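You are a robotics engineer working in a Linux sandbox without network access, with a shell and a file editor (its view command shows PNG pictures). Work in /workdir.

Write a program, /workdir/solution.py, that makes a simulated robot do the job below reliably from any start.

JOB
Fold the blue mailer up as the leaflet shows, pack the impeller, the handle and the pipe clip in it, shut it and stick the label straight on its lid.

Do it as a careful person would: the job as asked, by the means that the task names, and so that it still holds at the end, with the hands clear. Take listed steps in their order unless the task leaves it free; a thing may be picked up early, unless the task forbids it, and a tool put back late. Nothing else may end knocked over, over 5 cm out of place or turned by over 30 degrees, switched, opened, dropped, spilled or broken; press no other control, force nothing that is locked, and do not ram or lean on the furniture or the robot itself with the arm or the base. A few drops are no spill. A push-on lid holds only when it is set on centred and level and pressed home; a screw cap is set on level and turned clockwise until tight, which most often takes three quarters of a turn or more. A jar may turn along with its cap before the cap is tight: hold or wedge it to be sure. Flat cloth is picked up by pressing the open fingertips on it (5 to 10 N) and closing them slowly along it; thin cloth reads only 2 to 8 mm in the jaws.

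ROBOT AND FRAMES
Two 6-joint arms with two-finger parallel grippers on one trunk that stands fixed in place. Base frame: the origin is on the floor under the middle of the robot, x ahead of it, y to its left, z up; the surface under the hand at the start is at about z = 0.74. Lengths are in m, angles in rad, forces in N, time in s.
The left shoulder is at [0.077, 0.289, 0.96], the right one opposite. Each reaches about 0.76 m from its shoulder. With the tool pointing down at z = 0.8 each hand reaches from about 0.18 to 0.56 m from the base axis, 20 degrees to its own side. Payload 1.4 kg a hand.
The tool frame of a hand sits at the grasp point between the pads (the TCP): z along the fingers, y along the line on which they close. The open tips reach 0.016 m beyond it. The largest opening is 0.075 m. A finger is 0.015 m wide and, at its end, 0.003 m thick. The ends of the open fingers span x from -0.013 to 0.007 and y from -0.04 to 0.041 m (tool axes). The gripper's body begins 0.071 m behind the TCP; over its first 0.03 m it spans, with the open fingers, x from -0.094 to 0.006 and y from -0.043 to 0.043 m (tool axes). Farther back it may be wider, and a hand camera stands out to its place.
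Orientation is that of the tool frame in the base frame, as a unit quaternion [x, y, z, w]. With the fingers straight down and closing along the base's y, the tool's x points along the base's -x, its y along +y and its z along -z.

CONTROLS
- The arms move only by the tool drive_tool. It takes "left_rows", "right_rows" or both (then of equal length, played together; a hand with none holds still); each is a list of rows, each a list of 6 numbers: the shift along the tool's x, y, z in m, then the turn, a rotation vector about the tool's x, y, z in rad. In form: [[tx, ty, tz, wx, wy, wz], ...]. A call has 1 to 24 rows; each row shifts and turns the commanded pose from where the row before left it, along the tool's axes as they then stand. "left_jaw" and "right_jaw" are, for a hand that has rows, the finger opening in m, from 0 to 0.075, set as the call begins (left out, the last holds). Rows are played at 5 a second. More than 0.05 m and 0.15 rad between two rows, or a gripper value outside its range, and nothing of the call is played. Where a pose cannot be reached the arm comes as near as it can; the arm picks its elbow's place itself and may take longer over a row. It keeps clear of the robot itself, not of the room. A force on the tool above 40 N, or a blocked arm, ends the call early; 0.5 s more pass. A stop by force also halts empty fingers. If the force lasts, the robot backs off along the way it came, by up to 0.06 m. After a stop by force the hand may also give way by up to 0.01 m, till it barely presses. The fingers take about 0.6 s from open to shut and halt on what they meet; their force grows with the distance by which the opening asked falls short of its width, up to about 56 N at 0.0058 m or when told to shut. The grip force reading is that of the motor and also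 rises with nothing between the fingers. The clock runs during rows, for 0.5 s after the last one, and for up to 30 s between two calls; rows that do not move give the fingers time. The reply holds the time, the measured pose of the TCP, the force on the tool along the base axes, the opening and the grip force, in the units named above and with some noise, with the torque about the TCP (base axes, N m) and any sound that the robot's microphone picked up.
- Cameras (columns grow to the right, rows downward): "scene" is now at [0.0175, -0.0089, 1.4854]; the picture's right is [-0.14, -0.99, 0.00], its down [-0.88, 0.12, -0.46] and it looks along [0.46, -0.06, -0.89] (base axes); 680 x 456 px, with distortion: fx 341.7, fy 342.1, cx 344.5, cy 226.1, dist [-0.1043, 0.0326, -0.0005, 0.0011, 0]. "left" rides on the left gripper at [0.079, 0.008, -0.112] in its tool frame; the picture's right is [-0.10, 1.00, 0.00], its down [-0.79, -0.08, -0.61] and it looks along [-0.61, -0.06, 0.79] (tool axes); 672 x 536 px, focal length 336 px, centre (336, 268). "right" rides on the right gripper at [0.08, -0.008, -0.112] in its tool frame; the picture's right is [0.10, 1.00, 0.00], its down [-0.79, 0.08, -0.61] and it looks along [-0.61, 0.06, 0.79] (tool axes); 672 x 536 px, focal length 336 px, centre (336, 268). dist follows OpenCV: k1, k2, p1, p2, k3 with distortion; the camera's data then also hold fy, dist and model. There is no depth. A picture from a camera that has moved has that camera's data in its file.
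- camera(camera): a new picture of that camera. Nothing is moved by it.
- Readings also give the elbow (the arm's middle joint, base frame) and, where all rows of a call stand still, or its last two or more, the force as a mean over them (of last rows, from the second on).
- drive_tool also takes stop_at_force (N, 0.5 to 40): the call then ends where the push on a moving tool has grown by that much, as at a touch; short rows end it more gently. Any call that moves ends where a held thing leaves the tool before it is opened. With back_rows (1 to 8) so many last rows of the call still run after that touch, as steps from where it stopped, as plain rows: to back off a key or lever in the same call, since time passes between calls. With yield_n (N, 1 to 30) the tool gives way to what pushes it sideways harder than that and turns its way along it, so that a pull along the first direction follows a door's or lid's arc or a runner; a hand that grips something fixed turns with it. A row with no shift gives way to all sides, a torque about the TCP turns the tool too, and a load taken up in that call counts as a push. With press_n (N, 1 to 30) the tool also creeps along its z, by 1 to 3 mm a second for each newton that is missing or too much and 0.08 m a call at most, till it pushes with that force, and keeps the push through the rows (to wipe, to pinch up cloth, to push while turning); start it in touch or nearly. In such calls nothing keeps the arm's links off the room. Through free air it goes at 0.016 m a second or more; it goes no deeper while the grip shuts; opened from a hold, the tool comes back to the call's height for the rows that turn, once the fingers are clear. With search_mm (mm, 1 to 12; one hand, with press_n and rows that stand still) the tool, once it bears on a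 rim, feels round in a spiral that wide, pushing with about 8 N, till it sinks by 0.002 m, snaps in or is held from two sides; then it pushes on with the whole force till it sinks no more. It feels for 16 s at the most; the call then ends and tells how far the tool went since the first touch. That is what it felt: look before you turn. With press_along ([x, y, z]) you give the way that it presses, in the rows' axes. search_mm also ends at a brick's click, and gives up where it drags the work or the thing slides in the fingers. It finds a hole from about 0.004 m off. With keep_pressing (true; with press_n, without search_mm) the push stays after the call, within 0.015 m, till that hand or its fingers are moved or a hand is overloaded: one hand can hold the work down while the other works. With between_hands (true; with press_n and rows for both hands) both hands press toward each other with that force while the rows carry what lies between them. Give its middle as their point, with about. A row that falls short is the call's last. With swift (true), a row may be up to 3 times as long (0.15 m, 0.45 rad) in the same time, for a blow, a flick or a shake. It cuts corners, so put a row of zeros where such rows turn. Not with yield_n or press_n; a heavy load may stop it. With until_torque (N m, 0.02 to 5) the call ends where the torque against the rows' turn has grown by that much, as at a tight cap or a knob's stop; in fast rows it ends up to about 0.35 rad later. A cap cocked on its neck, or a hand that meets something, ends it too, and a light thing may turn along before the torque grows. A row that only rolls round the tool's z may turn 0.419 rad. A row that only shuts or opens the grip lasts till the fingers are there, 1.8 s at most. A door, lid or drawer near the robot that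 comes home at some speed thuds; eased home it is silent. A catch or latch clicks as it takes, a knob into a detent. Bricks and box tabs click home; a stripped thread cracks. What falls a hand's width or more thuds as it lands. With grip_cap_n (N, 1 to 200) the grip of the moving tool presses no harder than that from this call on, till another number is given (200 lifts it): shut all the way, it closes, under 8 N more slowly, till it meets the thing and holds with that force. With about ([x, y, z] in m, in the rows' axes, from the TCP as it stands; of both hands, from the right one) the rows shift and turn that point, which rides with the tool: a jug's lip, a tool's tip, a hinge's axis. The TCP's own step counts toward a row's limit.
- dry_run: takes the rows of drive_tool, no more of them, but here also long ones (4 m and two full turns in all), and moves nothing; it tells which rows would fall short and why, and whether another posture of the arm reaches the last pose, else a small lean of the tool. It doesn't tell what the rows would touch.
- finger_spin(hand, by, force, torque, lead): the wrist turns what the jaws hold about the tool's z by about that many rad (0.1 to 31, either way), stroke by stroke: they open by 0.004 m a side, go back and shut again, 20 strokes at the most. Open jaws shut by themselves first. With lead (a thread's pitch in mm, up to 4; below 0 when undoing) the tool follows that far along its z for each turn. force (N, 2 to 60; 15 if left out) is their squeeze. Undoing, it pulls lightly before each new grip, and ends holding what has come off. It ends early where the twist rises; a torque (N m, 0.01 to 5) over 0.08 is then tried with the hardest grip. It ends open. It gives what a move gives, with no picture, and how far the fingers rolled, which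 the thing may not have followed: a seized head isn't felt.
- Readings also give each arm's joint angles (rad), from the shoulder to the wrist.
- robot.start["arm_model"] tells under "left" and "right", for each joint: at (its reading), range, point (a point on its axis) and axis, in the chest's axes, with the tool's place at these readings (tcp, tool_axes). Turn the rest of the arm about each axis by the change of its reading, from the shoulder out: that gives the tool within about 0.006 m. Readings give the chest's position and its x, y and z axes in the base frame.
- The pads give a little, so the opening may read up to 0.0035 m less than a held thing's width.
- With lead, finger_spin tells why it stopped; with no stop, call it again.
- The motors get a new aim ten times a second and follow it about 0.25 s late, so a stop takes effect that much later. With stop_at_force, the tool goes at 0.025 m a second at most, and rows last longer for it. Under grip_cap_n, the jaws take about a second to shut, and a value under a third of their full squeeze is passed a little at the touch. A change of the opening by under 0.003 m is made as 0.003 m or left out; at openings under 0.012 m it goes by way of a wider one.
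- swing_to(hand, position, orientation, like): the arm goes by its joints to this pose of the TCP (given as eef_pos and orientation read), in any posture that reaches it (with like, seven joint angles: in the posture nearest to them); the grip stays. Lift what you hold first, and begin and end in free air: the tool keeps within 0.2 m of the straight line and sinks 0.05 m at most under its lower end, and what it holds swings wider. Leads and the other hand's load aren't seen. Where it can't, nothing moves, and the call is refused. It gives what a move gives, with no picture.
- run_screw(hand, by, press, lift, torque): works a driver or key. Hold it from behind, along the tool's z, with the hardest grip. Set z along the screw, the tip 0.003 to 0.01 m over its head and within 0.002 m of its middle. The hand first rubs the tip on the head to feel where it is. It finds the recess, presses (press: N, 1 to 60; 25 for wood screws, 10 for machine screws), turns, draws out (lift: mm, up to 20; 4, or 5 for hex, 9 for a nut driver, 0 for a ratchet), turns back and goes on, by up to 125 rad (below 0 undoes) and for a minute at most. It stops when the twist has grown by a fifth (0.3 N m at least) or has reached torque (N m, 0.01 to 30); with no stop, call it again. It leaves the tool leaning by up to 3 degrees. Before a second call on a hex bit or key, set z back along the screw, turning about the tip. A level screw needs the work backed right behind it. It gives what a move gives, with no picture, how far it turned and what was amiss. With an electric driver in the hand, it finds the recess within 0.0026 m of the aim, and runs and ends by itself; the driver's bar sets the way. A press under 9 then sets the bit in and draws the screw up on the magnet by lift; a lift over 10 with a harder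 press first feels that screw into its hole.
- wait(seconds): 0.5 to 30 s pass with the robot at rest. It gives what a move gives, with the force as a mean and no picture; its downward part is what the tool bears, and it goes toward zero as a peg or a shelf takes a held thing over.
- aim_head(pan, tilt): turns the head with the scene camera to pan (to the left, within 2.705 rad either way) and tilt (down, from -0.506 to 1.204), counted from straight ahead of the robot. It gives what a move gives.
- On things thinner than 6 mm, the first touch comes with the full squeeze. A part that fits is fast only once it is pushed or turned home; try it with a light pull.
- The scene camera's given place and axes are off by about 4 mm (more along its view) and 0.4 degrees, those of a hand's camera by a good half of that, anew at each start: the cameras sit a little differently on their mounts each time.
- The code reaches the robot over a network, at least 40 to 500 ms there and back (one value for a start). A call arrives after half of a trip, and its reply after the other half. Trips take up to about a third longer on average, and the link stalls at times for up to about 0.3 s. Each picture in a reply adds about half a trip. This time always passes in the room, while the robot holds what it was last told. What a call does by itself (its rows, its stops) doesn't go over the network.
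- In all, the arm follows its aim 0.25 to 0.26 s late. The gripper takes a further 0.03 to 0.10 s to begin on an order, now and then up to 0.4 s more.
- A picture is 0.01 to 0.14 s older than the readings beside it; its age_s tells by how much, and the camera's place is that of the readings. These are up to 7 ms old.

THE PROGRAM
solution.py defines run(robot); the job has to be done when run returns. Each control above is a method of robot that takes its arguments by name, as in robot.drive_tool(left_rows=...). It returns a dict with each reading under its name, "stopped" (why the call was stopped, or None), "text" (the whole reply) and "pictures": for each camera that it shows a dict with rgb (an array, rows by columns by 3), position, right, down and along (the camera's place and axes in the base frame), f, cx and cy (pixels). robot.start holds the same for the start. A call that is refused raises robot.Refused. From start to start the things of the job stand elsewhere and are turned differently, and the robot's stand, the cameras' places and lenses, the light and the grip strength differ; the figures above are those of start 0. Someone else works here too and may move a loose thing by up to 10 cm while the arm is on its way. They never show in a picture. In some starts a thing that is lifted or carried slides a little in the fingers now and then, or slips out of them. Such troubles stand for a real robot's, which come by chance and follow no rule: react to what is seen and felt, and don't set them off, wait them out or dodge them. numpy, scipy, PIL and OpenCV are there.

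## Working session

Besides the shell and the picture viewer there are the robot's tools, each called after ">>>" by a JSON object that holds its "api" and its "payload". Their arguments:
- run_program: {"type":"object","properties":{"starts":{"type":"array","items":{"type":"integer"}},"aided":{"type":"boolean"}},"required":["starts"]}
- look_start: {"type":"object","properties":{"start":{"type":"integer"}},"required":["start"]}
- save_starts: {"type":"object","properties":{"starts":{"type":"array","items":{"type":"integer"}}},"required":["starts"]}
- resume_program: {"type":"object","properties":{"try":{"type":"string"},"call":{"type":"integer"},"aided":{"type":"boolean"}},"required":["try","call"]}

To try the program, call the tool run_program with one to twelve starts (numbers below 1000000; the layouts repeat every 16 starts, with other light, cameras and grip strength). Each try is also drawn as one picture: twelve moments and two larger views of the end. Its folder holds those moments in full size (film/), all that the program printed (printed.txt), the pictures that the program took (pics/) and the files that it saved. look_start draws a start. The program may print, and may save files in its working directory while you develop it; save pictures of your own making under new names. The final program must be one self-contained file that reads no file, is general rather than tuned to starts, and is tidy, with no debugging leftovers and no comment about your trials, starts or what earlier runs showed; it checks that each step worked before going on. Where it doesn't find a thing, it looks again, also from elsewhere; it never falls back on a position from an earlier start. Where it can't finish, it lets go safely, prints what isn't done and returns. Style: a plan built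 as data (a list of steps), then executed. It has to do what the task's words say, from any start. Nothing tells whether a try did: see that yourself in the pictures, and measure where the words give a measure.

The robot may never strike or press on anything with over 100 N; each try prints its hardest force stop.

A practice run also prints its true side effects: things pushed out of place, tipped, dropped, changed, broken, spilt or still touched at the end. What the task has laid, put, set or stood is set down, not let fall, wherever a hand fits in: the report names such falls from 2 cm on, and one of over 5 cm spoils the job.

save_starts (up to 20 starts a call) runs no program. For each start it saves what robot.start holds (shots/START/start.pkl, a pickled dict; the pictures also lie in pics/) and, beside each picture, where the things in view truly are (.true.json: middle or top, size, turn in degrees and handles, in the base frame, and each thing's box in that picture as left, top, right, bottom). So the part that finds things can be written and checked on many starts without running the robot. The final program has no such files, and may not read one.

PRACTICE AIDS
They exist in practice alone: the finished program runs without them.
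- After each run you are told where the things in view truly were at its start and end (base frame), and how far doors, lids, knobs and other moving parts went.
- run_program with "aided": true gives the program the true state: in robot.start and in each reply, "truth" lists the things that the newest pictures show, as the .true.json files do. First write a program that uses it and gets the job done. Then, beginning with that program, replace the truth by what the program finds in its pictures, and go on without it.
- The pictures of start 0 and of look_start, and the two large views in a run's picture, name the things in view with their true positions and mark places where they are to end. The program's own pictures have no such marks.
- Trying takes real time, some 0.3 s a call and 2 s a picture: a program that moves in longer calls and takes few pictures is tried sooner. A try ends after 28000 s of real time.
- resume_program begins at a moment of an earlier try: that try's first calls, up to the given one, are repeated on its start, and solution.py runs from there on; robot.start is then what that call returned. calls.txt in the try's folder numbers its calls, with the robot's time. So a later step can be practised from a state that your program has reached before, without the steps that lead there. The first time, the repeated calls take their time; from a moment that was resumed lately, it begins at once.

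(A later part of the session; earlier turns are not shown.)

>>> {"api": "run_program", "payload": {"starts": [0,1,2,7,9,11,13,15], "aided": true}}

```text
start 0: the program ran to its end; ended at 94 s after 43 calls; force stops 0; side effects: none; picture: runs/093_start0/film.png
truly, at the start (base frame, m): blue mailer middle [0.395, -0.12, 0.741], turned -68.0 degrees; impeller middle [0.401, 0.254, 0.748], turned -122.0 degrees; blue mailer inside top [0.399, -0.118, 0.743], turned -68.0 degrees; handle middle [0.273, 0.15, 0.748], turned -152.0 degrees; pipe clip middle [0.431, 0.106, 0.748], turned 1.0 degrees; label middle [0.517, -0.489, 0.815], turned -67.0 degrees; blue mailer left inner wall middle [0.321, 0.062, 0.741], turned to 0.0 degrees (shut 90.0, open 0.0); blue mailer right front ear middle [0.354, -0.256, 0.741], turned to -0.0 degrees (shut 90.0, open 0.0); blue mailer front wall middle [0.312, -0.154, 0.741], turned to 0.0 degrees (shut 90.0, open 0.0); blue mailer left wall top middle [0.335, 0.028, 0.741], turned to 0.0 degrees (shut 90.0, open 0.0); blue mailer right outer wall middle [0.441, -0.233, 0.741], turned to -0.0 degrees (shut 90.0, open 0.0); blue mailer left outer wall middle [0.349, -0.006, 0.741], turned to -0.0 degrees (shut 90.0, open 0.0); blue mailer right wall top middle [0.455, -0.268, 0.741], turned to 0.0 degrees (shut 90.0, open 0.0); blue mailer left back ear middle [0.436, 0.016, 0.741], turned to 0.0 degrees (shut 90.0, open 0.0); blue mailer right inner wall middle [0.469, -0.302, 0.741], turned to 0.0 degrees (shut 90.0, open 0.0); blue mailer left front ear middle [0.271, -0.052, 0.741], turned to -0.0 degrees (shut 90.0, open 0.0)
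truly, at the end (base frame, m): blue mailer middle [0.395, -0.12, 0.741], turned -68.0 degrees; impeller middle [0.442, 0.406, 0.748], turned 159.0 degrees; blue mailer inside top [0.399, -0.118, 0.743], turned -68.0 degrees; handle middle [0.313, 0.219, 0.748], turned -153.0 degrees; pipe clip middle [0.431, 0.106, 0.748], turned 1.0 degrees; label middle [0.517, -0.489, 0.815], turned -67.0 degrees; blue mailer right front ear middle [0.354, -0.256, 0.741], turned to -0.0 degrees (shut 90.0, open 0.0); blue mailer right inner wall middle [0.469, -0.302, 0.741], turned to 0.0 degrees (shut 90.0, open 0.0); blue mailer right wall top middle [0.455, -0.268, 0.741], turned to 0.0 degrees (shut 90.0, open 0.0); label feeder middle [0.551, -0.474, 0.777], turned -67.0 degrees; blue mailer right outer wall middle [0.441, -0.233, 0.741], turned to -0.0 degrees (shut 90.0, open 0.0); blue mailer front wall middle [0.312, -0.154, 0.741], turned to 0.0 degrees (shut 90.0, open 0.0)
truly, parts that move: blue mailer left inner wall turns from 90 (shut) to 0 (open) degrees: 0 at the start, 0 to 0 on the way, 0 at the end; blue mailer right front ear turns from 90 (shut) to 0 (open) degrees: -0 at the start, -0 to -0 on the way, -0 at the end; blue mailer front wall turns from 90 (shut) to 0 (open) degrees: 0 at the start, 0 to 0 on the way, 0 at the end; blue mailer left wall top turns from 90 (shut) to 0 (open) degrees: 0 at the start, 0 to 0 on the way, 0 at the end; blue mailer right outer wall turns from 90 (shut) to 0 (open) degrees: -0 at the start, -0 to -0 on the way, -0 at the end; blue mailer left outer wall turns from 90 (shut) to 0 (open) degrees: -0 at the start, -0 to -0 on the way, -0 at the end; blue mailer right wall top turns from 90 (shut) to 0 (open) degrees: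 0 at the start, 0 to 0 on the way, 0 at the end; blue mailer left back ear turns from 90 (shut) to 0 (open) degrees: 0 at the start, 0 to 0 on the way, 0 at the end
EXC 2 @37 the fingers have missed the handle ['clear_away', 'shelve', 'pick_up']
EXC TypeError("can't multiply sequence by non-int of type 'numpy.bool'") [('carry_out', 2326), ('take_stock', 2312)]
END 2 43

start 1: the program ran to its end; ended at 87 s after 44 calls; force stops 0; side effects: none; picture: runs/093_start1/film.png
truly, at the start (base frame, m): blue mailer middle [0.305, -0.021, 0.741], turned -112.0 degrees; impeller middle [0.258, 0.278, 0.748], turned -168.0 degrees; blue mailer inside top [0.309, -0.023, 0.743], turned -112.0 degrees; handle middle [0.361, 0.253, 0.748], turned 154.0 degrees; pipe clip middle [0.545, 0.149, 0.748], turned -111.0 degrees; label middle [0.518, -0.318, 0.815], turned -99.0 degrees; blue mailer left inner wall middle [0.38, 0.161, 0.741], turned to 0.0 degrees (shut 90.0, open 0.0); blue mailer left wall top middle [0.366, 0.127, 0.741], turned to 0.0 degrees (shut 90.0, open 0.0); blue mailer back wall middle [0.389, -0.056, 0.741], turned to -0.0 degrees (shut 90.0, open 0.0); blue mailer left outer wall middle [0.352, 0.092, 0.741], turned to -0.0 degrees (shut 90.0, open 0.0); blue mailer right outer wall middle [0.259, -0.135, 0.741], turned to -0.0 degrees (shut 90.0, open 0.0); blue mailer right back ear middle [0.346, -0.157, 0.741], turned to 0.0 degrees (shut 90.0, open 0.0); blue mailer left front ear middle [0.265, 0.114, 0.741], turned to -0.0 degrees (shut 90.0, open 0.0); blue mailer front wall middle [0.222, 0.013, 0.741], turned to 0.0 degrees (shut 90.0, open 0.0); blue mailer right wall top middle [0.245, -0.169, 0.741], turned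 to 0.0 degrees (shut 90.0, open 0.0); blue mailer right front ear middle [0.181, -0.089, 0.741], turned to -0.0 degrees (shut 90.0, open 0.0)
truly, at the end (base frame, m): blue mailer middle [0.305, -0.021, 0.741], turned -112.0 degrees; impeller middle [0.438, 0.409, 0.748], turned -162.0 degrees; blue mailer inside top [0.309, -0.023, 0.743], turned -112.0 degrees; handle middle [0.304, 0.29, 0.748], turned 114.0 degrees; pipe clip middle [0.545, 0.149, 0.748], turned -111.0 degrees; label middle [0.518, -0.318, 0.815], turned -99.0 degrees; blue mailer right inner wall middle [0.231, -0.203, 0.741], turned to 0.0 degrees (shut 90.0, open 0.0); label feeder middle [0.555, -0.324, 0.777], turned -99.0 degrees; blue mailer right wall top middle [0.245, -0.169, 0.741], turned to 0.0 degrees (shut 90.0, open 0.0); blue mailer right back ear middle [0.346, -0.157, 0.741], turned to 0.0 degrees (shut 90.0, open 0.0); blue mailer right lid wing middle [0.432, -0.184, 0.741], turned to 0.0 degrees (shut 90.0, open 0.0); blue mailer left inner wall middle [0.38, 0.161, 0.741], turned to 0.0 degrees (shut 90.0, open 0.0); blue mailer right outer wall middle [0.259, -0.135, 0.741], turned to -0.0 degrees (shut 90.0, open 0.0)
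truly, parts that move: blue mailer left inner wall turns from 90 (shut) to 0 (open) degrees: 0 at the start, 0 to 0 on the way, 0 at the end; blue mailer left wall top turns from 90 (shut) to 0 (open) degrees: 0 at the start, 0 to 0 on the way, 0 at the end; blue mailer back wall turns from 90 (shut) to 0 (open) degrees: -0 at the start, -0 to -0 on the way, -0 at the end; blue mailer left outer wall turns from 90 (shut) to 0 (open) degrees: -0 at the start, -0 to -0 on the way, -0 at the end; blue mailer right outer wall turns from 90 (shut) to 0 (open) degrees: -0 at the start, -0 to -0 on the way, -0 at the end; blue mailer right back ear turns from 90 (shut) to 0 (open) degrees: 0 at the start, 0 to 0 on the way, 0 at the end; blue mailer left front ear turns from 90 (shut) to 0 (open) degrees: -0 at the start, -0 to -0 on the way, -0 at the end; blue mailer front wall turns from 90 (shut) to 0 (open) degrees: 0 at the start, 0 to 0 on the way, 0 at the end
EXC 2 @38 the fingers have missed the handle ['clear_away', 'shelve', 'pick_up']
EXC TypeError("can't multiply sequence by non-int of type 'numpy.bool'") [('carry_out', 2326), ('take_stock', 2312)]
END 2 44

start 2: the program ran to its end; ended at 566 s after 250 calls; force stops 0; side effects: none; picture: runs/093_start2/film.png
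truly, at the start (base frame, m): blue mailer middle [0.491, -0.005, 0.741], turned -152.0 degrees; impeller middle [0.389, 0.212, 0.748], turned 159.0 degrees; blue mailer inside top [0.493, -0.008, 0.743], turned -152.0 degrees; handle middle [0.272, 0.103, 0.748], turned 155.0 degrees; pipe clip middle [0.468, 0.338, 0.748], turned -101.0 degrees; label middle [0.272, -0.371, 0.815], turned -97.0 degrees; blue mailer right inner wall middle [0.318, -0.097, 0.741], turned to 0.0 degrees (shut 90.0, open 0.0); blue mailer right wall top middle [0.35, -0.08, 0.741], turned to 0.0 degrees (shut 90.0, open 0.0); blue mailer right outer wall middle [0.383, -0.062, 0.741], turned to -0.0 degrees (shut 90.0, open 0.0); blue mailer right back ear middle [0.436, -0.135, 0.741], turned to 0.0 degrees (shut 90.0, open 0.0); blue mailer right front ear middle [0.352, 0.022, 0.741], turned to -0.0 degrees (shut 90.0, open 0.0); blue mailer right lid wing middle [0.486, -0.211, 0.741], turned to 0.0 degrees (shut 90.0, open 0.0); blue mailer back wall middle [0.534, -0.085, 0.741], turned to -0.0 degrees (shut 90.0, open 0.0); blue mailer front wall middle [0.449, 0.075, 0.741], turned to 0.0 degrees (shut 90.0, open 0.0); label feeder middle [0.309, -0.376, 0.777], turned -97.0 degrees; blue mailer lid middle [0.576, -0.163, 0.741], turned to -0.0 degrees (shut 90.0, open 0.0)
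truly, at the end (base frame, m): blue mailer middle [0.395, 0.06, 0.741], turned -97.0 degrees; impeller middle [0.341, 0.408, 0.748], turned 80.0 degrees; blue mailer inside top [0.399, 0.06, 0.743], turned -97.0 degrees; handle middle [0.548, 0.414, 0.748], turned 101.0 degrees; pipe clip middle [0.439, 0.414, 0.748], turned -168.0 degrees; label middle [0.272, -0.371, 0.815], turned -97.0 degrees; label feeder middle [0.309, -0.376, 0.777], turned -97.0 degrees; blue mailer left lid wing middle [0.481, 0.152, 0.863], turned to 6.3 degrees (shut 90.0, open 0.0); blue mailer left inner wall middle [0.42, 0.255, 0.742], turned to 0.0 degrees (shut 90.0, open 0.0); blue mailer left wall top middle [0.416, 0.219, 0.742], turned to 0.2 degrees (shut 90.0, open 0.0); blue mailer left front ear middle [0.321, 0.181, 0.742], turned to 0.0 degrees (shut 90.0, open 0.0); blue mailer left outer wall middle [0.411, 0.182, 0.742], turned to 0.0 degrees (shut 90.0, open 0.0); blue mailer tuck flap middle [0.484, 0.049, 0.947], turned to 1.0 degrees (shut 90.0, open 0.0); blue mailer right inner wall middle [0.37, -0.135, 0.741], turned to 0.0 degrees (shut 90.0, open 0.0); blue mailer left back ear middle [0.476, 0.16, 0.773], turned to -12.4 degrees (shut 90.0, open 0.0)
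truly, parts that move: blue mailer right inner wall turns from 90 (shut) to 0 (open) degrees: 0 at the start, 0 to 0 on the way, 0 at the end; blue mailer right wall top turns from 90 (shut) to 0 (open) degrees: 0 at the start, 0 to 0.5 on the way, -0 at the end; blue mailer right outer wall turns from 90 (shut) to 0 (open) degrees: -0 at the start, -0 to 1.2 on the way, 0 at the end; blue mailer right back ear turns from 90 (shut) to 0 (open) degrees: 0 at the start, -27.3 to 0.1 on the way, -12.4 at the end; blue mailer right front ear turns from 90 (shut) to 0 (open) degrees: -0 at the start, -0 to 1.4 on the way, 1.1 at the end; blue mailer right lid wing turns from 90 (shut) to 0 (open) degrees: 0 at the start, 0 to 0.1 on the way, 0.1 at the end; blue mailer back wall turns from 90 (shut) to 0 (open) degrees: -0 at the start, -0 to 147.5 on the way, 80.5 at the end; blue mailer front wall turns from 90 (shut) to 0 (open) degrees: 0 at the start, 0 to 0 on the way, 0 at the end
EXC 11 @244 the move was cut short: out of reach ['move_on', 'shove', 'stroke']
EXC TypeError("can't multiply sequence by non-int of type 'numpy.bool'") [('carry_out', 2326), ('take_stock', 2312)]
END 11 250

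start 7: the program ran to its end; ended at 170 s after 84 calls; force stops 1, the hardest at 40 N; side effects: none; picture: runs/093_start7/film.png
truly, at the start (base frame, m): blue mailer middle [0.322, -0.021, 0.741], turned -147.0 degrees; impeller middle [0.215, 0.322, 0.748], turned -173.0 degrees; blue mailer inside top [0.324, -0.025, 0.743], turned -147.0 degrees; handle middle [0.4, 0.29, 0.748], turned 112.0 degrees; pipe clip middle [0.52, 0.246, 0.748], turned 114.0 degrees; label middle [0.475, -0.358, 0.815], turned -67.0 degrees; blue mailer right outer wall middle [0.219, -0.088, 0.741], turned to -0.0 degrees (shut 90.0, open 0.0); blue mailer right front ear middle [0.181, -0.006, 0.741], turned to -0.0 degrees (shut 90.0, open 0.0); blue mailer front wall middle [0.273, 0.054, 0.741], turned to 0.0 degrees (shut 90.0, open 0.0); blue mailer right wall top middle [0.187, -0.108, 0.741], turned to -0.0 degrees (shut 90.0, open 0.0); blue mailer right back ear middle [0.277, -0.156, 0.741], turned to 0.0 degrees (shut 90.0, open 0.0); blue mailer back wall middle [0.371, -0.098, 0.741], turned to -0.0 degrees (shut 90.0, open 0.0); blue mailer right inner wall middle [0.156, -0.128, 0.741], turned to 0.0 degrees (shut 90.0, open 0.0); blue mailer left outer wall middle [0.425, 0.045, 0.741], turned to -0.0 degrees (shut 90.0, open 0.0); blue mailer left front ear middle [0.366, 0.113, 0.741], turned to -0.0 degrees (shut 90.0, open 0.0); blue mailer left back ear middle [0.462, -0.037, 0.741], turned to 0.0 degrees (shut 90.0, open 0.0)
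truly, at the end (base frame, m): blue mailer middle [0.321, -0.02, 0.741], turned -147.0 degrees; impeller middle [0.437, 0.407, 0.748], turned 74.0 degrees; blue mailer inside top [0.323, -0.023, 0.743], turned -147.0 degrees; handle middle [0.346, 0.416, 0.748], turned 104.0 degrees; pipe clip middle [0.542, 0.413, 0.748], turned 124.0 degrees; label middle [0.475, -0.358, 0.815], turned -67.0 degrees; label feeder middle [0.51, -0.344, 0.777], turned -67.0 degrees; blue mailer right lid wing middle [0.332, -0.226, 0.742], turned to -0.0 degrees (shut 90.0, open 0.0); blue mailer tuck flap middle [0.464, -0.242, 0.742], turned to 0.0 degrees (shut 90.0, open 0.0); blue mailer right back ear middle [0.277, -0.154, 0.742], turned to 0.0 degrees (shut 90.0, open 0.0); blue mailer lid middle [0.418, -0.171, 0.742], turned to -0.0 degrees (shut 90.0, open 0.0)
truly, parts that move: blue mailer right outer wall turns from 90 (shut) to 0 (open) degrees: -0 at the start, -0 to -0 on the way, 0 at the end; blue mailer right front ear turns from 90 (shut) to 0 (open) degrees: -0 at the start, -0 to -0 on the way, -0 at the end; blue mailer front wall turns from 90 (shut) to 0 (open) degrees: 0 at the start, 0 to 0 on the way, 0 at the end; blue mailer right wall top turns from 90 (shut) to 0 (open) degrees: -0 at the start, -0 to -0 on the way, 0 at the end; blue mailer right back ear turns from 90 (shut) to 0 (open) degrees: 0 at the start, 0 to 0 on the way, 0 at the end; blue mailer back wall turns from 90 (shut) to 0 (open) degrees: -0 at the start, -0 to -0 on the way, 0 at the end; blue mailer right inner wall turns from 90 (shut) to 0 (open) degrees: 0 at the start, 0 to 0 on the way, 0 at the end; blue mailer left outer wall turns from 90 (shut) to 0 (open) degrees: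 -0 at the start, -0 to -0 on the way, -0 at the end
EXC 5 @78 the move was cut short: stopped in row 11 (right hand): the force on the tool passed its limit at 40 N (the re ['lay_out', 'shove', 'stroke']
EXC TypeError("can't multiply sequence by non-int of type 'numpy.bool'") [('carry_out', 2326), ('take_stock', 2312)]
END 5 84

start 9: the program ran to its end; ended at 686 s after 268 calls; force stops 0; side effects: none; picture: runs/093_start9/film.png
truly, at the start (base frame, m): blue mailer middle [0.331, 0.04, 0.741], turned -94.0 degrees; impeller middle [0.332, 0.407, 0.748], turned 144.0 degrees; blue mailer inside top [0.335, 0.039, 0.743], turned -94.0 degrees; handle middle [0.434, 0.305, 0.748], turned 166.0 degrees; pipe clip middle [0.331, 0.327, 0.748], turned -89.0 degrees; label middle [0.4, -0.236, 0.815], turned -110.0 degrees; blue mailer right front ear middle [0.234, -0.064, 0.741], turned to -0.0 degrees (shut 90.0, open 0.0); blue mailer front wall middle [0.241, 0.046, 0.741], turned to 0.0 degrees (shut 90.0, open 0.0); blue mailer right outer wall middle [0.322, -0.083, 0.741], turned to -0.0 degrees (shut 90.0, open 0.0); blue mailer right wall top middle [0.319, -0.12, 0.741], turned to 0.0 degrees (shut 90.0, open 0.0); blue mailer left inner wall middle [0.345, 0.236, 0.741], turned to 0.0 degrees (shut 90.0, open 0.0); blue mailer right inner wall middle [0.317, -0.156, 0.741], turned to 0.0 degrees (shut 90.0, open 0.0); blue mailer left wall top middle [0.343, 0.199, 0.741], turned to 0.0 degrees (shut 90.0, open 0.0); blue mailer right back ear middle [0.412, -0.077, 0.741], turned to 0.0 degrees (shut 90.0, open 0.0); blue mailer back wall middle [0.421, 0.033, 0.741], turned to -0.0 degrees (shut 90.0, open 0.0); blue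 mailer left front ear middle [0.25, 0.156, 0.741], turned to -0.0 degrees (shut 90.0, open 0.0)
truly, at the end (base frame, m): blue mailer middle [0.325, 0.093, 0.741], turned -92.0 degrees; impeller middle [0.332, 0.407, 0.748], turned 144.0 degrees; blue mailer inside top [0.329, 0.093, 0.743], turned -92.0 degrees; handle middle [0.448, 0.413, 0.748], turned 103.0 degrees; pipe clip middle [0.538, 0.413, 0.748], turned -161.0 degrees; label middle [0.4, -0.236, 0.815], turned -110.0 degrees; blue mailer left lid wing middle [0.375, 0.193, 0.863], turned to 6.4 degrees (shut 90.0, open 0.0); blue mailer left inner wall middle [0.332, 0.29, 0.742], turned to -0.0 degrees (shut 90.0, open 0.0); blue mailer tuck flap middle [0.362, 0.092, 0.948], turned to -0.9 degrees (shut 90.0, open 0.0); blue mailer left wall top middle [0.331, 0.253, 0.742], turned to -0.0 degrees (shut 90.0, open 0.0); label feeder middle [0.435, -0.249, 0.777], turned -110.0 degrees; blue mailer left back ear middle [0.392, 0.2, 0.774], turned to -15.4 degrees (shut 90.0, open 0.0); blue mailer left outer wall middle [0.329, 0.215, 0.742], turned to 0.0 degrees (shut 90.0, open 0.0); blue mailer left front ear middle [0.24, 0.206, 0.742], turned to 0.0 degrees (shut 90.0, open 0.0); blue mailer lid middle [0.373, 0.091, 0.864], turned to 7.9 degrees (shut 90.0, open 0.0)
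truly, parts that move: blue mailer right front ear turns from 90 (shut) to 0 (open) degrees: -0 at the start, -0 to 1.1 on the way, 1.1 at the end; blue mailer front wall turns from 90 (shut) to 0 (open) degrees: 0 at the start, 0 to 0 on the way, 0 at the end; blue mailer right outer wall turns from 90 (shut) to 0 (open) degrees: -0 at the start, -0 to 1.1 on the way, 0 at the end; blue mailer right wall top turns from 90 (shut) to 0 (open) degrees: 0 at the start, 0 to 0.5 on the way, 0.5 at the end; blue mailer left inner wall turns from 90 (shut) to 0 (open) degrees: 0 at the start, 0 to 0 on the way, -0 at the end; blue mailer right inner wall turns from 90 (shut) to 0 (open) degrees: 0 at the start, 0 to 0 on the way, -0 at the end; blue mailer left wall top turns from 90 (shut) to 0 (open) degrees: 0 at the start, 0 to 0 on the way, -0 at the end; blue mailer right back ear turns from 90 (shut) to 0 (open) degrees: 0 at the start, -32 to 0.1 on the way, -15.4 at the end
EXC 11 @265 the mailer doesn't slide to its place ['move_on', 'shove']
EXC TypeError("can't multiply sequence by non-int of type 'numpy.bool'") [('carry_out', 2326), ('take_stock', 2312)]
END 11 268

start 11: the program ran to its end; ended at 1431 s after 662 calls; force stops 0; side effects: none; picture: runs/093_start11/film.png
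truly, at the start (base frame, m): blue mailer middle [0.256, 0.042, 0.741], turned -98.0 degrees; impeller middle [0.341, 0.363, 0.748], turned -130.0 degrees; blue mailer inside top [0.26, 0.042, 0.743], turned -98.0 degrees; handle middle [0.527, 0.298, 0.748], turned 97.0 degrees; pipe clip middle [0.423, 0.427, 0.748], turned 170.0 degrees; label middle [0.232, -0.3, 0.815], turned -119.0 degrees; label feeder middle [0.264, -0.319, 0.777], turned -119.0 degrees; blue mailer right lid wing middle [0.419, -0.084, 0.741], turned to 0.0 degrees (shut 90.0, open 0.0); blue mailer right inner wall middle [0.228, -0.152, 0.741], turned to 0.0 degrees (shut 90.0, open 0.0); blue mailer right back ear middle [0.329, -0.079, 0.741], turned to 0.0 degrees (shut 90.0, open 0.0); blue mailer right wall top middle [0.234, -0.116, 0.741], turned to 0.0 degrees (shut 90.0, open 0.0); blue mailer right outer wall middle [0.239, -0.079, 0.741], turned to -0.0 degrees (shut 90.0, open 0.0); blue mailer lid middle [0.434, 0.017, 0.741], turned to -0.0 degrees (shut 90.0, open 0.0); blue mailer tuck flap middle [0.518, 0.006, 0.741], turned to -0.0 degrees (shut 90.0, open 0.0); blue mailer back wall middle [0.346, 0.03, 0.741], turned to -0.0 degrees (shut 90.0, open 0.0); blue mailer left inner wall middle [0.283, 0.237, 0.741], turned to 0.0 degrees (shut 90.0, open 0.0)
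truly, at the end (base frame, m): blue mailer middle [0.408, 0.066, 0.741], turned -92.0 degrees; impeller middle [0.398, 0.035, 0.751], turned 117.0 degrees; blue mailer inside top [0.412, 0.066, 0.743], turned -92.0 degrees; handle middle [0.441, 0.066, 0.751], turned -91.0 degrees; pipe clip middle [0.4, 0.102, 0.751], turned 88.0 degrees; label middle [0.232, -0.3, 0.815], turned -119.0 degrees; label feeder middle [0.264, -0.319, 0.777], turned -119.0 degrees; blue mailer left lid wing middle [0.455, 0.167, 0.863], turned to 12.0 degrees (shut 90.0, open 0.0); blue mailer left wall top middle [0.411, 0.152, 0.81], turned to 79.7 degrees (shut 90.0, open 0.0); blue mailer tuck flap middle [0.426, 0.066, 0.938], turned to 42.5 degrees (shut 90.0, open 0.0); blue mailer left front ear middle [0.379, 0.152, 0.774], turned to 89.5 degrees (shut 90.0, open 0.0); blue mailer left outer wall middle [0.411, 0.155, 0.776], turned to 89.7 degrees (shut 90.0, open 0.0); blue mailer left inner wall middle [0.411, 0.148, 0.777], turned to 99.6 degrees (shut 90.0, open 0.0); blue mailer lid middle [0.456, 0.065, 0.864], turned to 6.4 degrees (shut 90.0, open 0.0)
truly, parts that move: blue mailer right lid wing turns from 90 (shut) to 0 (open) degrees: 0 at the start, -0.6 to 49.1 on the way, 26.5 at the end; blue mailer right inner wall turns from 90 (shut) to 0 (open) degrees: 0 at the start, 0 to 107.3 on the way, 90 at the end; blue mailer right back ear turns from 90 (shut) to 0 (open) degrees: 0 at the start, -26.8 to 148.3 on the way, 89.5 at the end; blue mailer right wall top turns from 90 (shut) to 0 (open) degrees: 0 at the start, -0.1 to 99.8 on the way, 89.4 at the end; blue mailer right outer wall turns from 90 (shut) to 0 (open) degrees: -0 at the start, -0 to 90.4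 on the way, 89.6 at the end; blue mailer lid turns from 90 (shut) to 0 (open) degrees: -0 at the start, -2.2 to 18.6 on the way, 6.4 at the end; blue mailer tuck flap turns from 90 (shut) to 0 (open) degrees: -0 at the start, -0 to 91.5 on the way, 42.5 at the end; blue mailer back wall turns from 90 (shut) to 0 (open) degrees: -0 at the start, -0 to 147.4 on the way, 91 at the end
EXC 39 @644 the right wing springs back to 27 degrees ['fold_wing']
END 39 662

start 13: the program ran to its end; ended at 1794 s after 809 calls; force stops 0; side effects: none; picture: runs/093_start13/film.png
truly, at the start (base frame, m): blue mailer middle [0.436, -0.102, 0.741], turned -61.0 degrees; impeller middle [0.325, 0.299, 0.748], turned 6.0 degrees; blue mailer inside top [0.44, -0.1, 0.743], turned -61.0 degrees; handle middle [0.377, 0.19, 0.748], turned 14.0 degrees; pipe clip middle [0.589, 0.167, 0.748], turned -139.0 degrees; label middle [0.536, -0.405, 0.815], turned -83.0 degrees; blue mailer front wall middle [0.357, -0.145, 0.741], turned to 0.0 degrees (shut 90.0, open 0.0); blue mailer left front ear middle [0.305, -0.049, 0.741], turned to -0.0 degrees (shut 90.0, open 0.0); blue mailer left inner wall middle [0.341, 0.07, 0.741], turned to 0.0 degrees (shut 90.0, open 0.0); blue mailer right front ear middle [0.412, -0.241, 0.741], turned to -0.0 degrees (shut 90.0, open 0.0); blue mailer left outer wall middle [0.377, 0.005, 0.741], turned to -0.0 degrees (shut 90.0, open 0.0); blue mailer left wall top middle [0.358, 0.038, 0.741], turned to 0.0 degrees (shut 90.0, open 0.0); blue mailer right outer wall middle [0.496, -0.209, 0.741], turned to -0.0 degrees (shut 90.0, open 0.0); blue mailer left back ear middle [0.461, 0.038, 0.741], turned to 0.0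 degrees (shut 90.0, open 0.0); blue mailer back wall middle [0.515, -0.058, 0.741], turned to -0.0 degrees (shut 90.0, open 0.0); blue mailer right wall top middle [0.514, -0.241, 0.741], turned to 0.0 degrees (shut 90.0, open 0.0)
truly, at the end (base frame, m): blue mailer middle [0.337, -0.002, 0.741], turned -72.0 degrees; label middle [0.363, -0.011, 0.837], turned -72.0 degrees; label feeder middle [0.573, -0.4, 0.777], turned -83.0 degrees; blue mailer left wall top middle [0.311, 0.079, 0.809], turned to 92.1 degrees (shut 90.0, open 0.0); blue mailer left lid wing middle [0.31, 0.069, 0.821], turned to 92.6 degrees (shut 90.0, open 0.0); blue mailer right wall top middle [0.363, -0.083, 0.809], turned to 91.5 degrees (shut 90.0, open 0.0); blue mailer left outer wall middle [0.31, 0.082, 0.776], turned to 89.6 degrees (shut 90.0, open 0.0)
truly, parts that move: blue mailer front wall turns from 90 (shut) to 0 (open) degrees: 0 at the start, 0 to 95.8 on the way, 90.6 at the end; blue mailer left front ear turns from 90 (shut) to 0 (open) degrees: -0 at the start, -0 to 140.4 on the way, 89.5 at the end; blue mailer left inner wall turns from 90 (shut) to 0 (open) degrees: 0 at the start, 0 to 104.5 on the way, 87.3 at the end; blue mailer right front ear turns from 90 (shut) to 0 (open) degrees: -0 at the start, -0 to 147.4 on the way, 89.5 at the end; blue mailer left outer wall turns from 90 (shut) to 0 (open) degrees: -0 at the start, -0 to 90.6 on the way, 89.6 at the end; blue mailer left wall top turns from 90 (shut) to 0 (open) degrees: 0 at the start, 0 to 96.8 on the way, 92.1 at the end; blue mailer right outer wall turns from 90 (shut) to 0 (open) degrees: -0 at the start, -0 to 90.4 on the way, 89.6 at the end; blue mailer left back ear turns from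 90 (shut) to 0 (open) degrees: 0 at the start, -26.1 to 141.9 on the way, 89.5 at the end
END 51 809

start 15: the program ran to its end; ended at 779 s after 316 calls; force stops 0; side effects: none; picture: runs/093_start15/film.png
truly, at the start (base frame, m): blue mailer middle [0.582, -0.053, 0.741], turned 98.0 degrees; impeller middle [0.429, 0.315, 0.748], turned 42.0 degrees; blue mailer inside top [0.578, -0.053, 0.743], turned 98.0 degrees; handle middle [0.537, 0.282, 0.748], turned -20.0 degrees; pipe clip middle [0.353, 0.228, 0.748], turned -85.0 degrees; label middle [0.389, -0.295, 0.815], turned -82.0 degrees; blue mailer tuck flap middle [0.32, -0.091, 0.741], turned to -0.0 degrees (shut 90.0, open 0.0); blue mailer lid middle [0.404, -0.079, 0.741], turned to -0.0 degrees (shut 90.0, open 0.0); blue mailer right lid wing middle [0.389, 0.022, 0.741], turned to 0.0 degrees (shut 90.0, open 0.0); blue mailer left lid wing middle [0.419, -0.18, 0.741], turned to 0.0 degrees (shut 90.0, open 0.0); blue mailer back wall middle [0.492, -0.066, 0.741], turned to -0.0 degrees (shut 90.0, open 0.0); blue mailer right back ear middle [0.477, 0.043, 0.741], turned to 0.0 degrees (shut 90.0, open 0.0); label feeder middle [0.426, -0.289, 0.777], turned -82.0 degrees; blue mailer left back ear middle [0.509, -0.175, 0.741], turned to 0.0 degrees (shut 90.0, open 0.0); blue mailer right outer wall middle [0.564, 0.068, 0.741], turned to -0.0 degrees (shut 90.0, open 0.0); blue mailer right wall top middle [0.558, 0.105, 0.741], turned to 0.0 degrees (shut 90.0, open 0.0)
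truly, at the end (base frame, m): blue mailer middle [0.292, -0.034, 0.742], turned -126.0 degrees; impeller middle [0.437, 0.409, 0.748], turned -33.0 degrees; blue mailer inside top [0.295, -0.037, 0.743], turned -126.0 degrees; handle middle [0.352, 0.403, 0.748], turned 103.0 degrees; pipe clip middle [0.538, 0.414, 0.748], turned -162.0 degrees; label middle [0.389, -0.295, 0.815], turned -82.0 degrees; blue mailer right lid wing middle [0.278, -0.15, 0.864], turned to 0.1 degrees (shut 90.0, open 0.0); label feeder middle [0.426, -0.289, 0.777], turned -82.0 degrees; blue mailer tuck flap middle [0.337, -0.067, 0.95], turned to -0.3 degrees (shut 90.0, open 0.0); blue mailer right back ear middle [0.28, -0.16, 0.774], turned to -16.0 degrees (shut 90.0, open 0.0); blue mailer right inner wall middle [0.177, -0.194, 0.742], turned to -0.0 degrees (shut 90.0, open 0.0); blue mailer lid middle [0.338, -0.067, 0.864], turned to 1.5 degrees (shut 90.0, open 0.0); blue mailer right wall top middle [0.199, -0.164, 0.742], turned to 0.4 degrees (shut 90.0, open 0.0); blue mailer right outer wall middle [0.22, -0.134, 0.742], turned to -0.0 degrees (shut 90.0, open 0.0)
truly, parts that move: blue mailer tuck flap turns from 90 (shut) to 0 (open) degrees: -0 at the start, -0.5 to 0.8 on the way, -0.3 at the end; blue mailer lid turns from 90 (shut) to 0 (open) degrees: -0 at the start, -0 to 7.9 on the way, 1.5 at the end; blue mailer right lid wing turns from 90 (shut) to 0 (open) degrees: 0 at the start, 0 to 0.2 on the way, 0.1 at the end; blue mailer left lid wing turns from 90 (shut) to 0 (open) degrees: 0 at the start, 0 to 34.5 on the way, 10.7 at the end; blue mailer back wall turns from 90 (shut) to 0 (open) degrees: -0 at the start, -0 to 149.4 on the way, 100.2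 at the end; blue mailer right back ear turns from 90 (shut) to 0 (open) degrees: 0 at the start, -32.9 to 0.1 on the way, -16 at the end; blue mailer left back ear turns from 90 (shut) to 0 (open) degrees: 0 at the start, -32.9 to 0.1 on the way, -16.1 at the end; blue mailer right outer wall turns from 90 (shut) to 0 (open) degrees: -0 at the start, -0.3 to 0.3 on the way, -0 at the end
EXC 11 @310 the mailer has been moved ['move_on', 'shove', 'stroke']
EXC TypeError("can't multiply sequence by non-int of type 'numpy.bool'") [('carry_out', 2326), ('take_stock', 2312)]
END 11 316
```

```bash
cd /workdir/runs; for s in 2 7 9 15; do echo "#### $s"; sed -n '/lay_out/,$p' 093_start$s/log.txt | grep -v "^press\|^  arc\|^hold\|^in \|^root\|^up \|^edge" | cut -c1-150 | sed 's/  */ /g'; done
```

```text
#### 2
== 5 lay_out @70 t=131
stroke right 12 [30. 0. 3.] [ 2.6 0. -9.7] to [355.2 70.6] -62 #70 
 end [10.6 -1.6 1.9] #76 box(388,61,-61) e(107,-62,-1) 
shoved #80 box(385,62,-61) e(3,4,1) 
stroke left 4 [ 69. 205. 0.] [ 2.5 -4.3 -8.7] to [256.1 88.2] -5 #80 
 end [-6.7 -3.1 -0.8] #87 box(267,68,-2) e(123,-3,-59) 
shoved #91 box(265,68,-1) e(5,2,0) 
stroke left 12 [30. 0. 3.] [ 1.3 -2.2 -9.7] to [325. 20.6] -1 #91 
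 end [-24.2 19.8 -2.5] #97 box(296,38,0) e(-27,32,-1) 
shoved #101 box(296,38,0) e(4,3,-0) 
stroke left 12 [30. -0. 3.] [ 2.2 -1.3 -9.7] to [325. 20.] -0 #101 
 end [-20.4 16.6 -2.2] #107 box(306,29,0) e(-5,11,-0) 
shoved #111 box(308,27,0) e(4,3,0) 
stroke left 12 [30. 0. 3.] [ 2.6 0. -9.7] to [325. 19.9] 0 #111 
 end [-10.2 7.9 -1.7] #117 box(316,22,0) e(-3,8,0) 
shoved #121 box(316,22,0) e(5,2,0) 
== 6 prise_wing left @121 t=264
 measure left wing likely 8 -> 6.3+-0.7 true 6.9 #144 lw=7
== 7 lift_back left @147 t=318
 measure back likely 21 -> 23.9+-1.5 true 24.3 #168 box(317,22,0) e(5,2,0) back=24 lw=9 lid=1
== 8 raise_back left @168 t=358 r-res [ -5. 6.5 2.9 -43.5 -19.2 -1.1]
 measure back likely 86 -> 87.3+-0.8 true 87.7 #207 back=88 rbe=-12
== 9 flatten_wing left @210 t=472
pinched #216 l:[ 65.6 64.7 142.7] F[3 1 0] j2.2/57 box(322,22,0) e(-0,1,0) lbe=-12 lw=4
 measure left wing likely 4 -> 5.3+-1.2 true 6.3 #220 box(322,22,0) e(5,2,-0) lw=6
== 10 step_back @220 t=489
back #224 
== 11 move_on @224 t=500
stroke left 12 [ 0. 122. 3.] [ 0. -5. -8.7] to [420. 75.] -0 #224 
 end [-1.3 0.9 -1.2] #230 box(386,66,-14) e(-58,-42,14) back=81
shoved #235 box(386,66,-14) e(5,2,0) 
stroke left 4 [ -69. -205. 0.] [ 1.3 -2.2 -9.7] to [416.9 60.4] -0 #235 
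 end [15.6 -6. 2.3] #242 box(395,60,-7) e(-4,8,-7) 
 !! 244 ["left hand out of reach, approached as far as the arm can: row 5 (row 5: the arm can't take that pose from this posture; short by 0.013 m an
EXC 11 @244 the move was cut short: out of reach ['move_on', 'shove', 'stroke']
Trouble in folding the left side wall: the move was cut short: out of reach.
EXC TypeError("can't multiply sequence by non-int of type 'numpy.bool'") [('carry_out', 2326), ('take_stock', 2312)]
END 11 250
#### 7
== 5 lay_out @71 t=141
stroke right 4 [256. -89.6 0. ] [ 4.3 2.5 -8.7] to [357.1 45. ] -0 #71 
 look73 right 224/244 jump 20 agree 0.99
 !! 77 ['stops so far: 1, the hardest at 40 N', 'stopped in row 11 (right hand): the force on the tool passed its limit at 40 N (the readings are fro
 !! 78 ['stops so far: 1, the hardest at 40 N']
EXC 5 @78 the move was cut short: stopped in row 11 (right hand): the force on the tool passed its limit at 40 N (the re ['lay_out', 'shove', 'stroke'
Trouble in raising the back wall: the move was cut short: stopped in row 11 (right hand): the force on the tool passed its limit at 40 N (the readings
 !! 79 ['stops so far: 1, the hardest at 40 N']
 !! 80 ['stops so far: 1, the hardest at 40 N']
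 !! 81 ['stops so far: 1, the hardest at 40 N']
 !! 82 ['stops so far: 1, the hardest at 40 N']
 !! 83 ['stops so far: 1, the hardest at 40 N']
EXC TypeError("can't multiply sequence by non-int of type 'numpy.bool'") [('carry_out', 2326), ('take_stock', 2312)]
END 5 84
#### 9
== 5 lay_out @51 t=105
stroke right 4 [ 190. -152.7 0. ] [ 2.6 0. -9.7] to [334.6 43.6] 0 #51 
 look53 right 119/126 jump 26 agree 0.99
 end [-15.6 -33.4 5.5] #58 box(331,40,-4) e(5,-6,-0) 
shoved #62 
stroke left 12 [30. 0. 3.] [ 2.6 0. -9.7] to [325.2 83.2] -4 #62 
 end [-8. 1.2 -2.9] #68 box(322,81,-5) e(14,-46,1) 
shoved #72 box(321,83,-5) e(5,-5,-1) 
stroke right 4 [256. -89.6 0. ] [ 5. 0. -8.7] to [326.7 86.3] 0 #72 
 end [-13.8 -38.1 5.3] #78 
shoved #82 
stroke right 4 [256. -89.6 0. ] [ 5. 0. -8.7] to [326.8 86.2] -0 #82 
 end [-14. -38.9 5.1] #88 box(321,83,-5) e(6,-5,-1) 
shoved #92 
stroke right 4 [256. -89.6 0. ] [ 5. 0. -8.7] to [327.1 86.3] 0 #92 
 end [-12.2 -38.3 5. ] #98 
shoved #102 
stroke right 4 [256. -89.6 0. ] [ 5. 0. -8.7] to [327.3 86.4] 0 #102 
 end [-13.4 -38.5 4.9] #108 
shoved #112 
stroke right 4 [256. -89.6 0. ] [ 5. 0. -8.7] to [327.4 86.4] 0 #112 
 end [-13.9 -38.2 4.8] #118 
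shoved #122 
stroke right 4 [256. -89.6 0. ] [ 5. 0. -8.7] to [327.5 86.5] 0 #122 
 end [-12.3 -39.2 5.1] #128 
shoved #132 
stroke right 4 [256. -89.6 0. ] [ 5. 0. -8.7] to [327.8 86.6] -0 #132 
 end [-10.6 -37.5 5.4] #138 
shoved #142 
stroke right 4 [256. -89.6 0. ] [ 5. 0. -8.7] to [327.8 86.6] 0 #142 
 end [ -8.3 -29.7 5.9] #148 
shoved #152 
stroke right 4 [256. -89.6 0. ] [ 5. 0. -8.7] to [328. 86.7] -0 #152 
 end [-0.8 1.4 5.8] #158 box(321,89,-1) e(7,-10,-5) 
shoved #162 box(320,89,-1) e(6,-4,-0) 
== 6 prise_wing left @162 t=420
 measure left wing likely 8 -> 5.8+-0.7 true 6.6 #184 box(320,89,-1) e(5,-2,-0) lw=7
== 7 lift_back left @187 t=478
 measure back likely 21 -> 24.0+-1.5 true 23.9 #208 box(321,90,-1) e(5,-3,-0) back=24 lw=9 lid=1
== 8 raise_back left @208 t=522
 measure back likely 86 -> 94.7+-1.1 true 90.5 #247 box(326,92,-2) e(5,-3,0) back=90 lid=9 rbe=-15
== 9 flatten_wing left @250 t=645
pinched #257 l:[ 45.4 68.8 130.8] F[-3 -1 0] j2.2/51 box(325,93,-2) e(5,-2,0) lbe=-15 lw=1
 measure left wing likely 4 -> 3.4+-1.3 true 6.4 #261 lw=6
== 10 step_back @261 t=666
back #265 
== 11 move_on @265 t=679
EXC 11 @265 the mailer doesn't slide to its place ['move_on', 'shove']
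Trouble in folding the left side wall: the mailer doesn't slide to its place.
EXC TypeError("can't multiply sequence by non-int of type 'numpy.bool'") [('carry_out', 2326), ('take_stock', 2312)]
END 11 268
#### 15
== 5 lay_out @69 t=141
stroke right 12 [30. -0. 3.] [ 5. 0. -8.7] to [439.3 40.2] -172 #69 
 look71 right 165/178 jump 21 agree 0.99
 end [ 4.9 20.3 3.9] #75 box(468,7,196) e(124,-63,-368) 
shoved #79 box(467,8,196) e(10,-3,-360) 
stroke left 4 [ -69. -205. 0.] [ 1.3 -2.2 -9.7] to [407. -4.1] -136 #79 
 end [-3.6 0.2 1.9] #85 box(407,-1,224) e(67,7,-388) 
shoved #89 box(407,-1,224) e(7,-2,-360) 
stroke right 4 [-83. 154. 0.] [ 5. 0. -8.7] to [332.6 53.4] -113 #89 
 end [ 7.8 -3.9 3.3] #95 box(328,42,248) e(88,-43,-384) 
shoved #99 box(326,42,248) e(9,-1,-359) 
stroke right 4 [ 69. 205. 0.] [ 5. 0. -8.7] to [322.4 95.7] -89 #99 
 end [ 4.8 -25.4 8.1] #105 box(309,73,267) e(27,-31,-378) 
shoved #109 box(309,74,267) e(9,-0,-360) 
stroke left 12 [30. 0. 3.] [ 2.2 -1.3 -9.7] to [385.3 89.5] -93 #109 
 end [-24.6 9.6 -8.4] #115 box(356,85,265) e(-40,-11,-358) 
shoved #119 box(359,85,265) e(7,1,-360) 
stroke right 4 [256. -89.6 0. ] [ 0. 0. -10.] to [411.2 95.6] -61 #119 
 end [3.2 6.6 2.8] #126 box(405,97,-62) e(-37,-12,-32) 
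shoved #130 box(405,97,-61) e(9,1,0) 
stroke left 4 [ 69. 205. 0.] [ 5. 0. -8.7] to [281.7 120.7] -6 #130 
 end [-7.4 0.6 0.2] #137 box(285,102,-1) e(128,-4,-60) 
shoved #141 box(284,102,-1) e(7,-1,1) 
stroke left 12 [30. 0. 3.] [ 2.2 -1.3 -9.7] to [325. 32.2] -0 #141 
 end [-27.7 34.6 -6.5] #147 box(301,64,-1) e(-11,36,1) 
shoved #151 box(304,59,0) e(7,-1,1) 
stroke left 12 [30. -0. 3.] [ 2.6 0. -9.7] to [325. 31.5] 1 #151 
 end [-21.1 26.8 -6.6] #157 box(309,51,0) e(2,7,1) 
shoved #161 box(311,48,0) e(7,-1,1) 
stroke left 12 [30. 0. 3.] [ 2.6 0. -9.7] to [325. 31.3] 1 #161 
 end [-19.7 24.5 -6.1] #167 
shoved #171 box(314,46,0) e(7,-1,1) 
stroke left 12 [30. 0. 3.] [ 2.6 0. -9.7] to [325. 31.3] 1 #171 
 end [-16.7 22.9 -5.8] #177 
shoved #181 box(315,44,0) e(7,-0,1) 
stroke left 12 [30. 0. 3.] [ 2.6 0. -9.7] to [325. 31.2] 1 #181 
 end [-12. 16.8 -5.6] #187 
shoved #191 box(316,42,0) e(7,-0,1) 
== 6 prise_wing left @191 t=478
 measure left wing likely 8 -> 5.4+-0.7 true 6.2 #212 lw=6
 measure left wing likely 8 -> 15.2+-0.6 true 15.6 #227 lw=16
== 7 lift_back left @230 t=564
 measure back likely 21 -> 23.6+-1.6 true 24.3 #250 back=24 lid=1
== 8 raise_back left @250 t=604
 measure back likely 86 -> 89.1+-1.0 true 89.3 #290 back=89 rbe=-16
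== 9 flatten_wing left @293 t=724
pinched #300 l:[ 57.5 68.5 135.4] F[ 0 -1 3] j2.4/58 box(317,44,0) e(5,-1,1) lbe=-16 lw=3
 measure left wing likely 4 -> 11.4+-0.8 true 10.7 #303 box(317,44,0) e(5,1,1) lw=11
== 10 step_back @303 t=744
back #307 
== 11 move_on @307 t=755
stroke left 12 [ 0. -122. 3.] [ 0. -2.6 -9.7] to [420. 74.8] 1 #307 
 look309 left 9/64 jump 13 agree 0.98
EXC 11 @310 the mailer has been moved ['move_on', 'shove', 'stroke']
Trouble in folding the left side wall: the mailer has been moved.
EXC TypeError("can't multiply sequence by non-int of type 'numpy.bool'") [('carry_out', 2326), ('take_stock', 2312)]
END 11 316
```

```bash
cd /workdir/runs && for s in 11 13; do echo "#### $s"; sed -n '/lay_out/,$p' 093_start$s/log.txt | grep -v "^press [0-9]\.\|^  arc\|^hold\|^in \|^root\|^up \|^edge\|^wipe\|^back #\|^dab\|^tipped\|^fork\|^shut\|^down #\|^close\|^  seen\|^  grip\|^  over\|^  down\|^peel" | cut -c1-130 | sed 's/  */ /g; s/ F\[[^]]*\]//; s/ t=[0-9]*//'; done > /tmp/o.txt; sed -n '1,/#### 13/p' /tmp/o.txt
```

```text
#### 11
== 5 lay_out @50
stroke right 4 [256. -89.6 0. ] [ 2.6 0. -9.7] to [260.8 56.9] -0 #50 
 look52 right 82/82 jump 13 agree 1.00
 end [-2.6 -4.2 0.3] #56 box(256,50,-2) e(3,-5,-6) 
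shoved #60 box(256,50,-2) e(3,3,0) 
stroke left 12 [30. 0. 3.] [ 1.3 -2.2 -9.7] to [325. 27.3] -2 #60 
 look62 left 193/242 jump 16 agree 1.00
 end [-20.4 12.9 0.7] #66 box(301,33,-1) e(-42,20,-1) 
shoved #70 box(301,33,-1) e(4,3,-0) 
stroke left 12 [30. -0. 3.] [ 2.6 0. -9.7] to [325. 26.8] -1 #70 
 end [-16.6 10.4 -0.4] #76 box(309,29,-2) e(-5,7,1) 
shoved #80 box(309,29,-2) e(3,3,1) 
stroke left 12 [30. 0. 3.] [ 2.6 0. -9.7] to [325. 26.9] -1 #80 
 end [-12.1 9.5 -0.3] #86 box(314,27,-2) e(-2,5,1) 
shoved #90 box(314,27,-2) e(3,3,1) 
== 6 prise_wing left @90
 measure left wing likely 8 -> 4.9+-0.7 true 5.6 #113 box(314,27,-2) e(0,2,0) lw=6
 measure left wing likely 8 -> 12.7+-0.6 true 13.0 #128 lw=13
== 7 lift_back left @131
 measure back likely 21 -> 22.1+-1.6 true 23.1 #152 back=23 lw=14 lid=1
== 8 raise_back left @152
 measure back likely 86 -> 87.9+-1.0 true 87.6 #189 box(314,27,-2) e(1,2,1) back=88 rbe=-12
== 9 flatten_wing left @192
pinched #199 l:[ 60. 67.7 136.5] j2.3/54 box(316,28,-3) e(-2,1,2) lbe=-12 lw=4
 measure left wing likely 4 -> 10.4+-0.7 true 10.4 #202 box(316,28,-3) e(-1,2,1) lw=10
== 10 step_back @202
== 11 move_on @206
stroke left 12 [ 0. 122. 3.] [ 0. -5. -8.7] to [420. 75.5] -2 #206 
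 end [-24.3 -5.5 0.1] #212 box(382,63,-12) e(-66,-33,10) back=81
shoved #217 box(383,63,-12) e(-0,3,0) 
stroke left 4 [ -69. -205. 0.] [ 0. -2.6 -9.7] to [404.9 60.2] 0 #217 
 end [-14. 3.6 2.8] #224 box(395,59,-3) e(-13,7,-9) 
shoved #229 box(395,59,-3) e(0,3,0) 
stroke left 12 [ 0. 122. 3.] [ 5. 0. -8.7] to [420. 75.8] -3 #229 
 end [-6.7 -0.9 1.1] #235 box(415,69,-5) e(-20,-6,3) 
shoved #239 box(415,69,-5) e(-0,4,0) 
stroke left 4 [ -69. -205. 0.] [ 2.2 -1.3 -9.7] to [424.7 71.1] -0 #239 
 end [11.4 -6.6 5.1] #246 box(424,64,1) e(-9,9,-6) 
shoved #251 box(424,65,1) e(-1,4,0) 
== 12 raise_front right @251
 !! 262 ['stopped in row 2 (right hand): the held thing left the tool; the commanded pose is now the measured one']
over #273 r:[-37.5 -41.9 40.6] j2.6/25 box(438,68,-1) e(-15,1,2) front=99
 measure front likely 55 -> 57.4+-0.6 true 56.5 #276 box(431,67,1) e(-2,4,-0) front=56
== 13 hold_front right @276
held #286 r:[-56.9 -27.5 41. ] j2.3/54 box(432,71,0) e(-1,4,0) back=71 front=84
== 14 right_back left @286
 measure back likely 86 -> 87.9+-1.2 true 87.4 #297 back=87
== 15 fold_ear left back @297
 measure left back ear likely 85 -> 87.1+-0.6 true 87.1 #318 box(432,71,0) e(-1,5,1) lbe=87
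== 16 fold_ear left front @318
 measure left front ear likely 87 -> 89.5+-0.9 true 88.0 #337 lfe=88
== 17 right_back left @337
 measure back likely 86 -> 88.1+-1.1 true 88.0 #349 box(434,69,-1) e(-1,5,1) back=88 lid=2
== 18 curl_wall left 137 18 @349
== 19 wipe_wall left @361
 !! 366 ['stopped in row 6 (left hand): the held thing left the tool; the commanded pose is now the measured one']
== 20 lock_wall left @377
press 20 #380 l:[13.9 79.5 14.5] j8.6/29 
eased #382 l:[14.5 78.9 14.5] j12.5/0 back=82 li=109 lt=68
press 27 #386 l:[11.1 81.1 11.1] j8.9/31 box(432,62,-2) e(-0,7,1) 
 !! 387 ['heard: click, click']
eased #388 l:[ 8.4 81.6 7. ] j12.9/0 li=99 lt=80
== 21 hold_wall left @389
wall held #391 l:[13.5 78.7 25.1] j8.9/30 box(430,63,-1) e(2,6,0) back=88 li=96 lt=85
== 22 let_front_go right @391
== 23 make_way @395
carried #398 l:[14.4 85.1 22.9] j8.9/29 box(389,188,-3,t1) e(1,4,-0) 
carried #401 l:[16.1 84.7 23.1] j8.9/30 box(405,199,2) e(-1,4,0) li=98 lt=83
== 24 fold_ear right back @401
 measure right back ear likely 85 -> 88.5+-0.9 true 88.1 #421 rbe=88
== 25 fold_ear right front @421
 measure right front ear likely 85 -> 84.6+-1.1 true 86.2 #441 rfe=86
== 26 curl_wall right 90 15 @441
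== 27 wipe_wall right @453
 !! 462 ['stopped in row 2 (right hand): the held thing left the tool; the commanded pose is now the measured one']
== 28 lock_wall right @469 r-res [-19.2 30.9 -31.8 -43.3 15.9 -16.1]
press 20 #472 r:[ 13.7 -81.7 13.8] j8.6/34 
 !! 473 ['heard: click, click']
eased #474 r:[ 14.1 -79.6 12.9] j12.5/0 ri=90 rt=89
== 29 let_wall_go right @475
== 30 hold_wall left @478
== 31 carry_box left 0.41 0.06 @478
carried #481 l:[13.3 82.1 22.3] j8.9/30 box(415,59,-1) e(-0,1,1) li=100 lt=81
== 32 let_wall_go left @481
== 33 step_back @484
== 34 pack impeller @489
 packed True 0.70 T[-10. -33. 11.] y117 t0 e[10.6 5. ] #512 box(415,59,-1) e(1,4,1) back=89
== 35 pack handle @513
 packed True 0.81 T[31. 1. 11.] y-91 t0 e[ 2.7 -0.4] #540 
== 36 pack pipe clip @541
 packed True 0.75 T[-11. 35. 11.] y89 t0 e[2.3 4.6] #566 box(417,59,-1) e(-0,3,0) 
== 37 grip_wall left @567
wall gripped #574 l:[-25.9 86.1 48.4] j8.9/33 box(416,59,-1) e(0,3,0) 
== 38 fold_tuck right @576
level #584 r:[ 32.9 -45.3 186.7] j2.3/54 box(418,59,1,t1) e(-1,3,-0) lid=-1 tuck=92
 measure tuck likely 52 -> 53.1+-1.2 true ? #591 box(416,60,0) e(1,0,0) li=99
== 39 fold_wing right @591
 measure right wing likely 58 -> None true 11.7 #610 box(406,62,-4) e(1,2,1) back=91 rw=12 tuck=42
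 measure right wing likely 87 -> 3.1+-0.7 true 4.8 #627 back=89 lid=5 rw=5
 measure right wing likely 42 -> 27.3+-0.9 true 26.5 #644 box(408,66,-2) e(-1,1,0) back=91 rw=26
EXC 39 @644 the right wing springs back to 27 degrees ['fold_wing']
Trouble in folding the tuck flap and the right wing: the right wing springs back to 27 degrees.
Trouble in folding the tuck flap and the right wing: the mailer isn't where it should be.
Trouble in folding the tuck flap and the right wing: the mailer isn't where it should be.
Trouble in folding the tuck flap and the right wing: the mailer isn't where it should be.
Not done: folding the tuck flap and the right wing; folding the left wing; shutting the lid; peeling the label; laying the label o
END 39 662
#### 13
```

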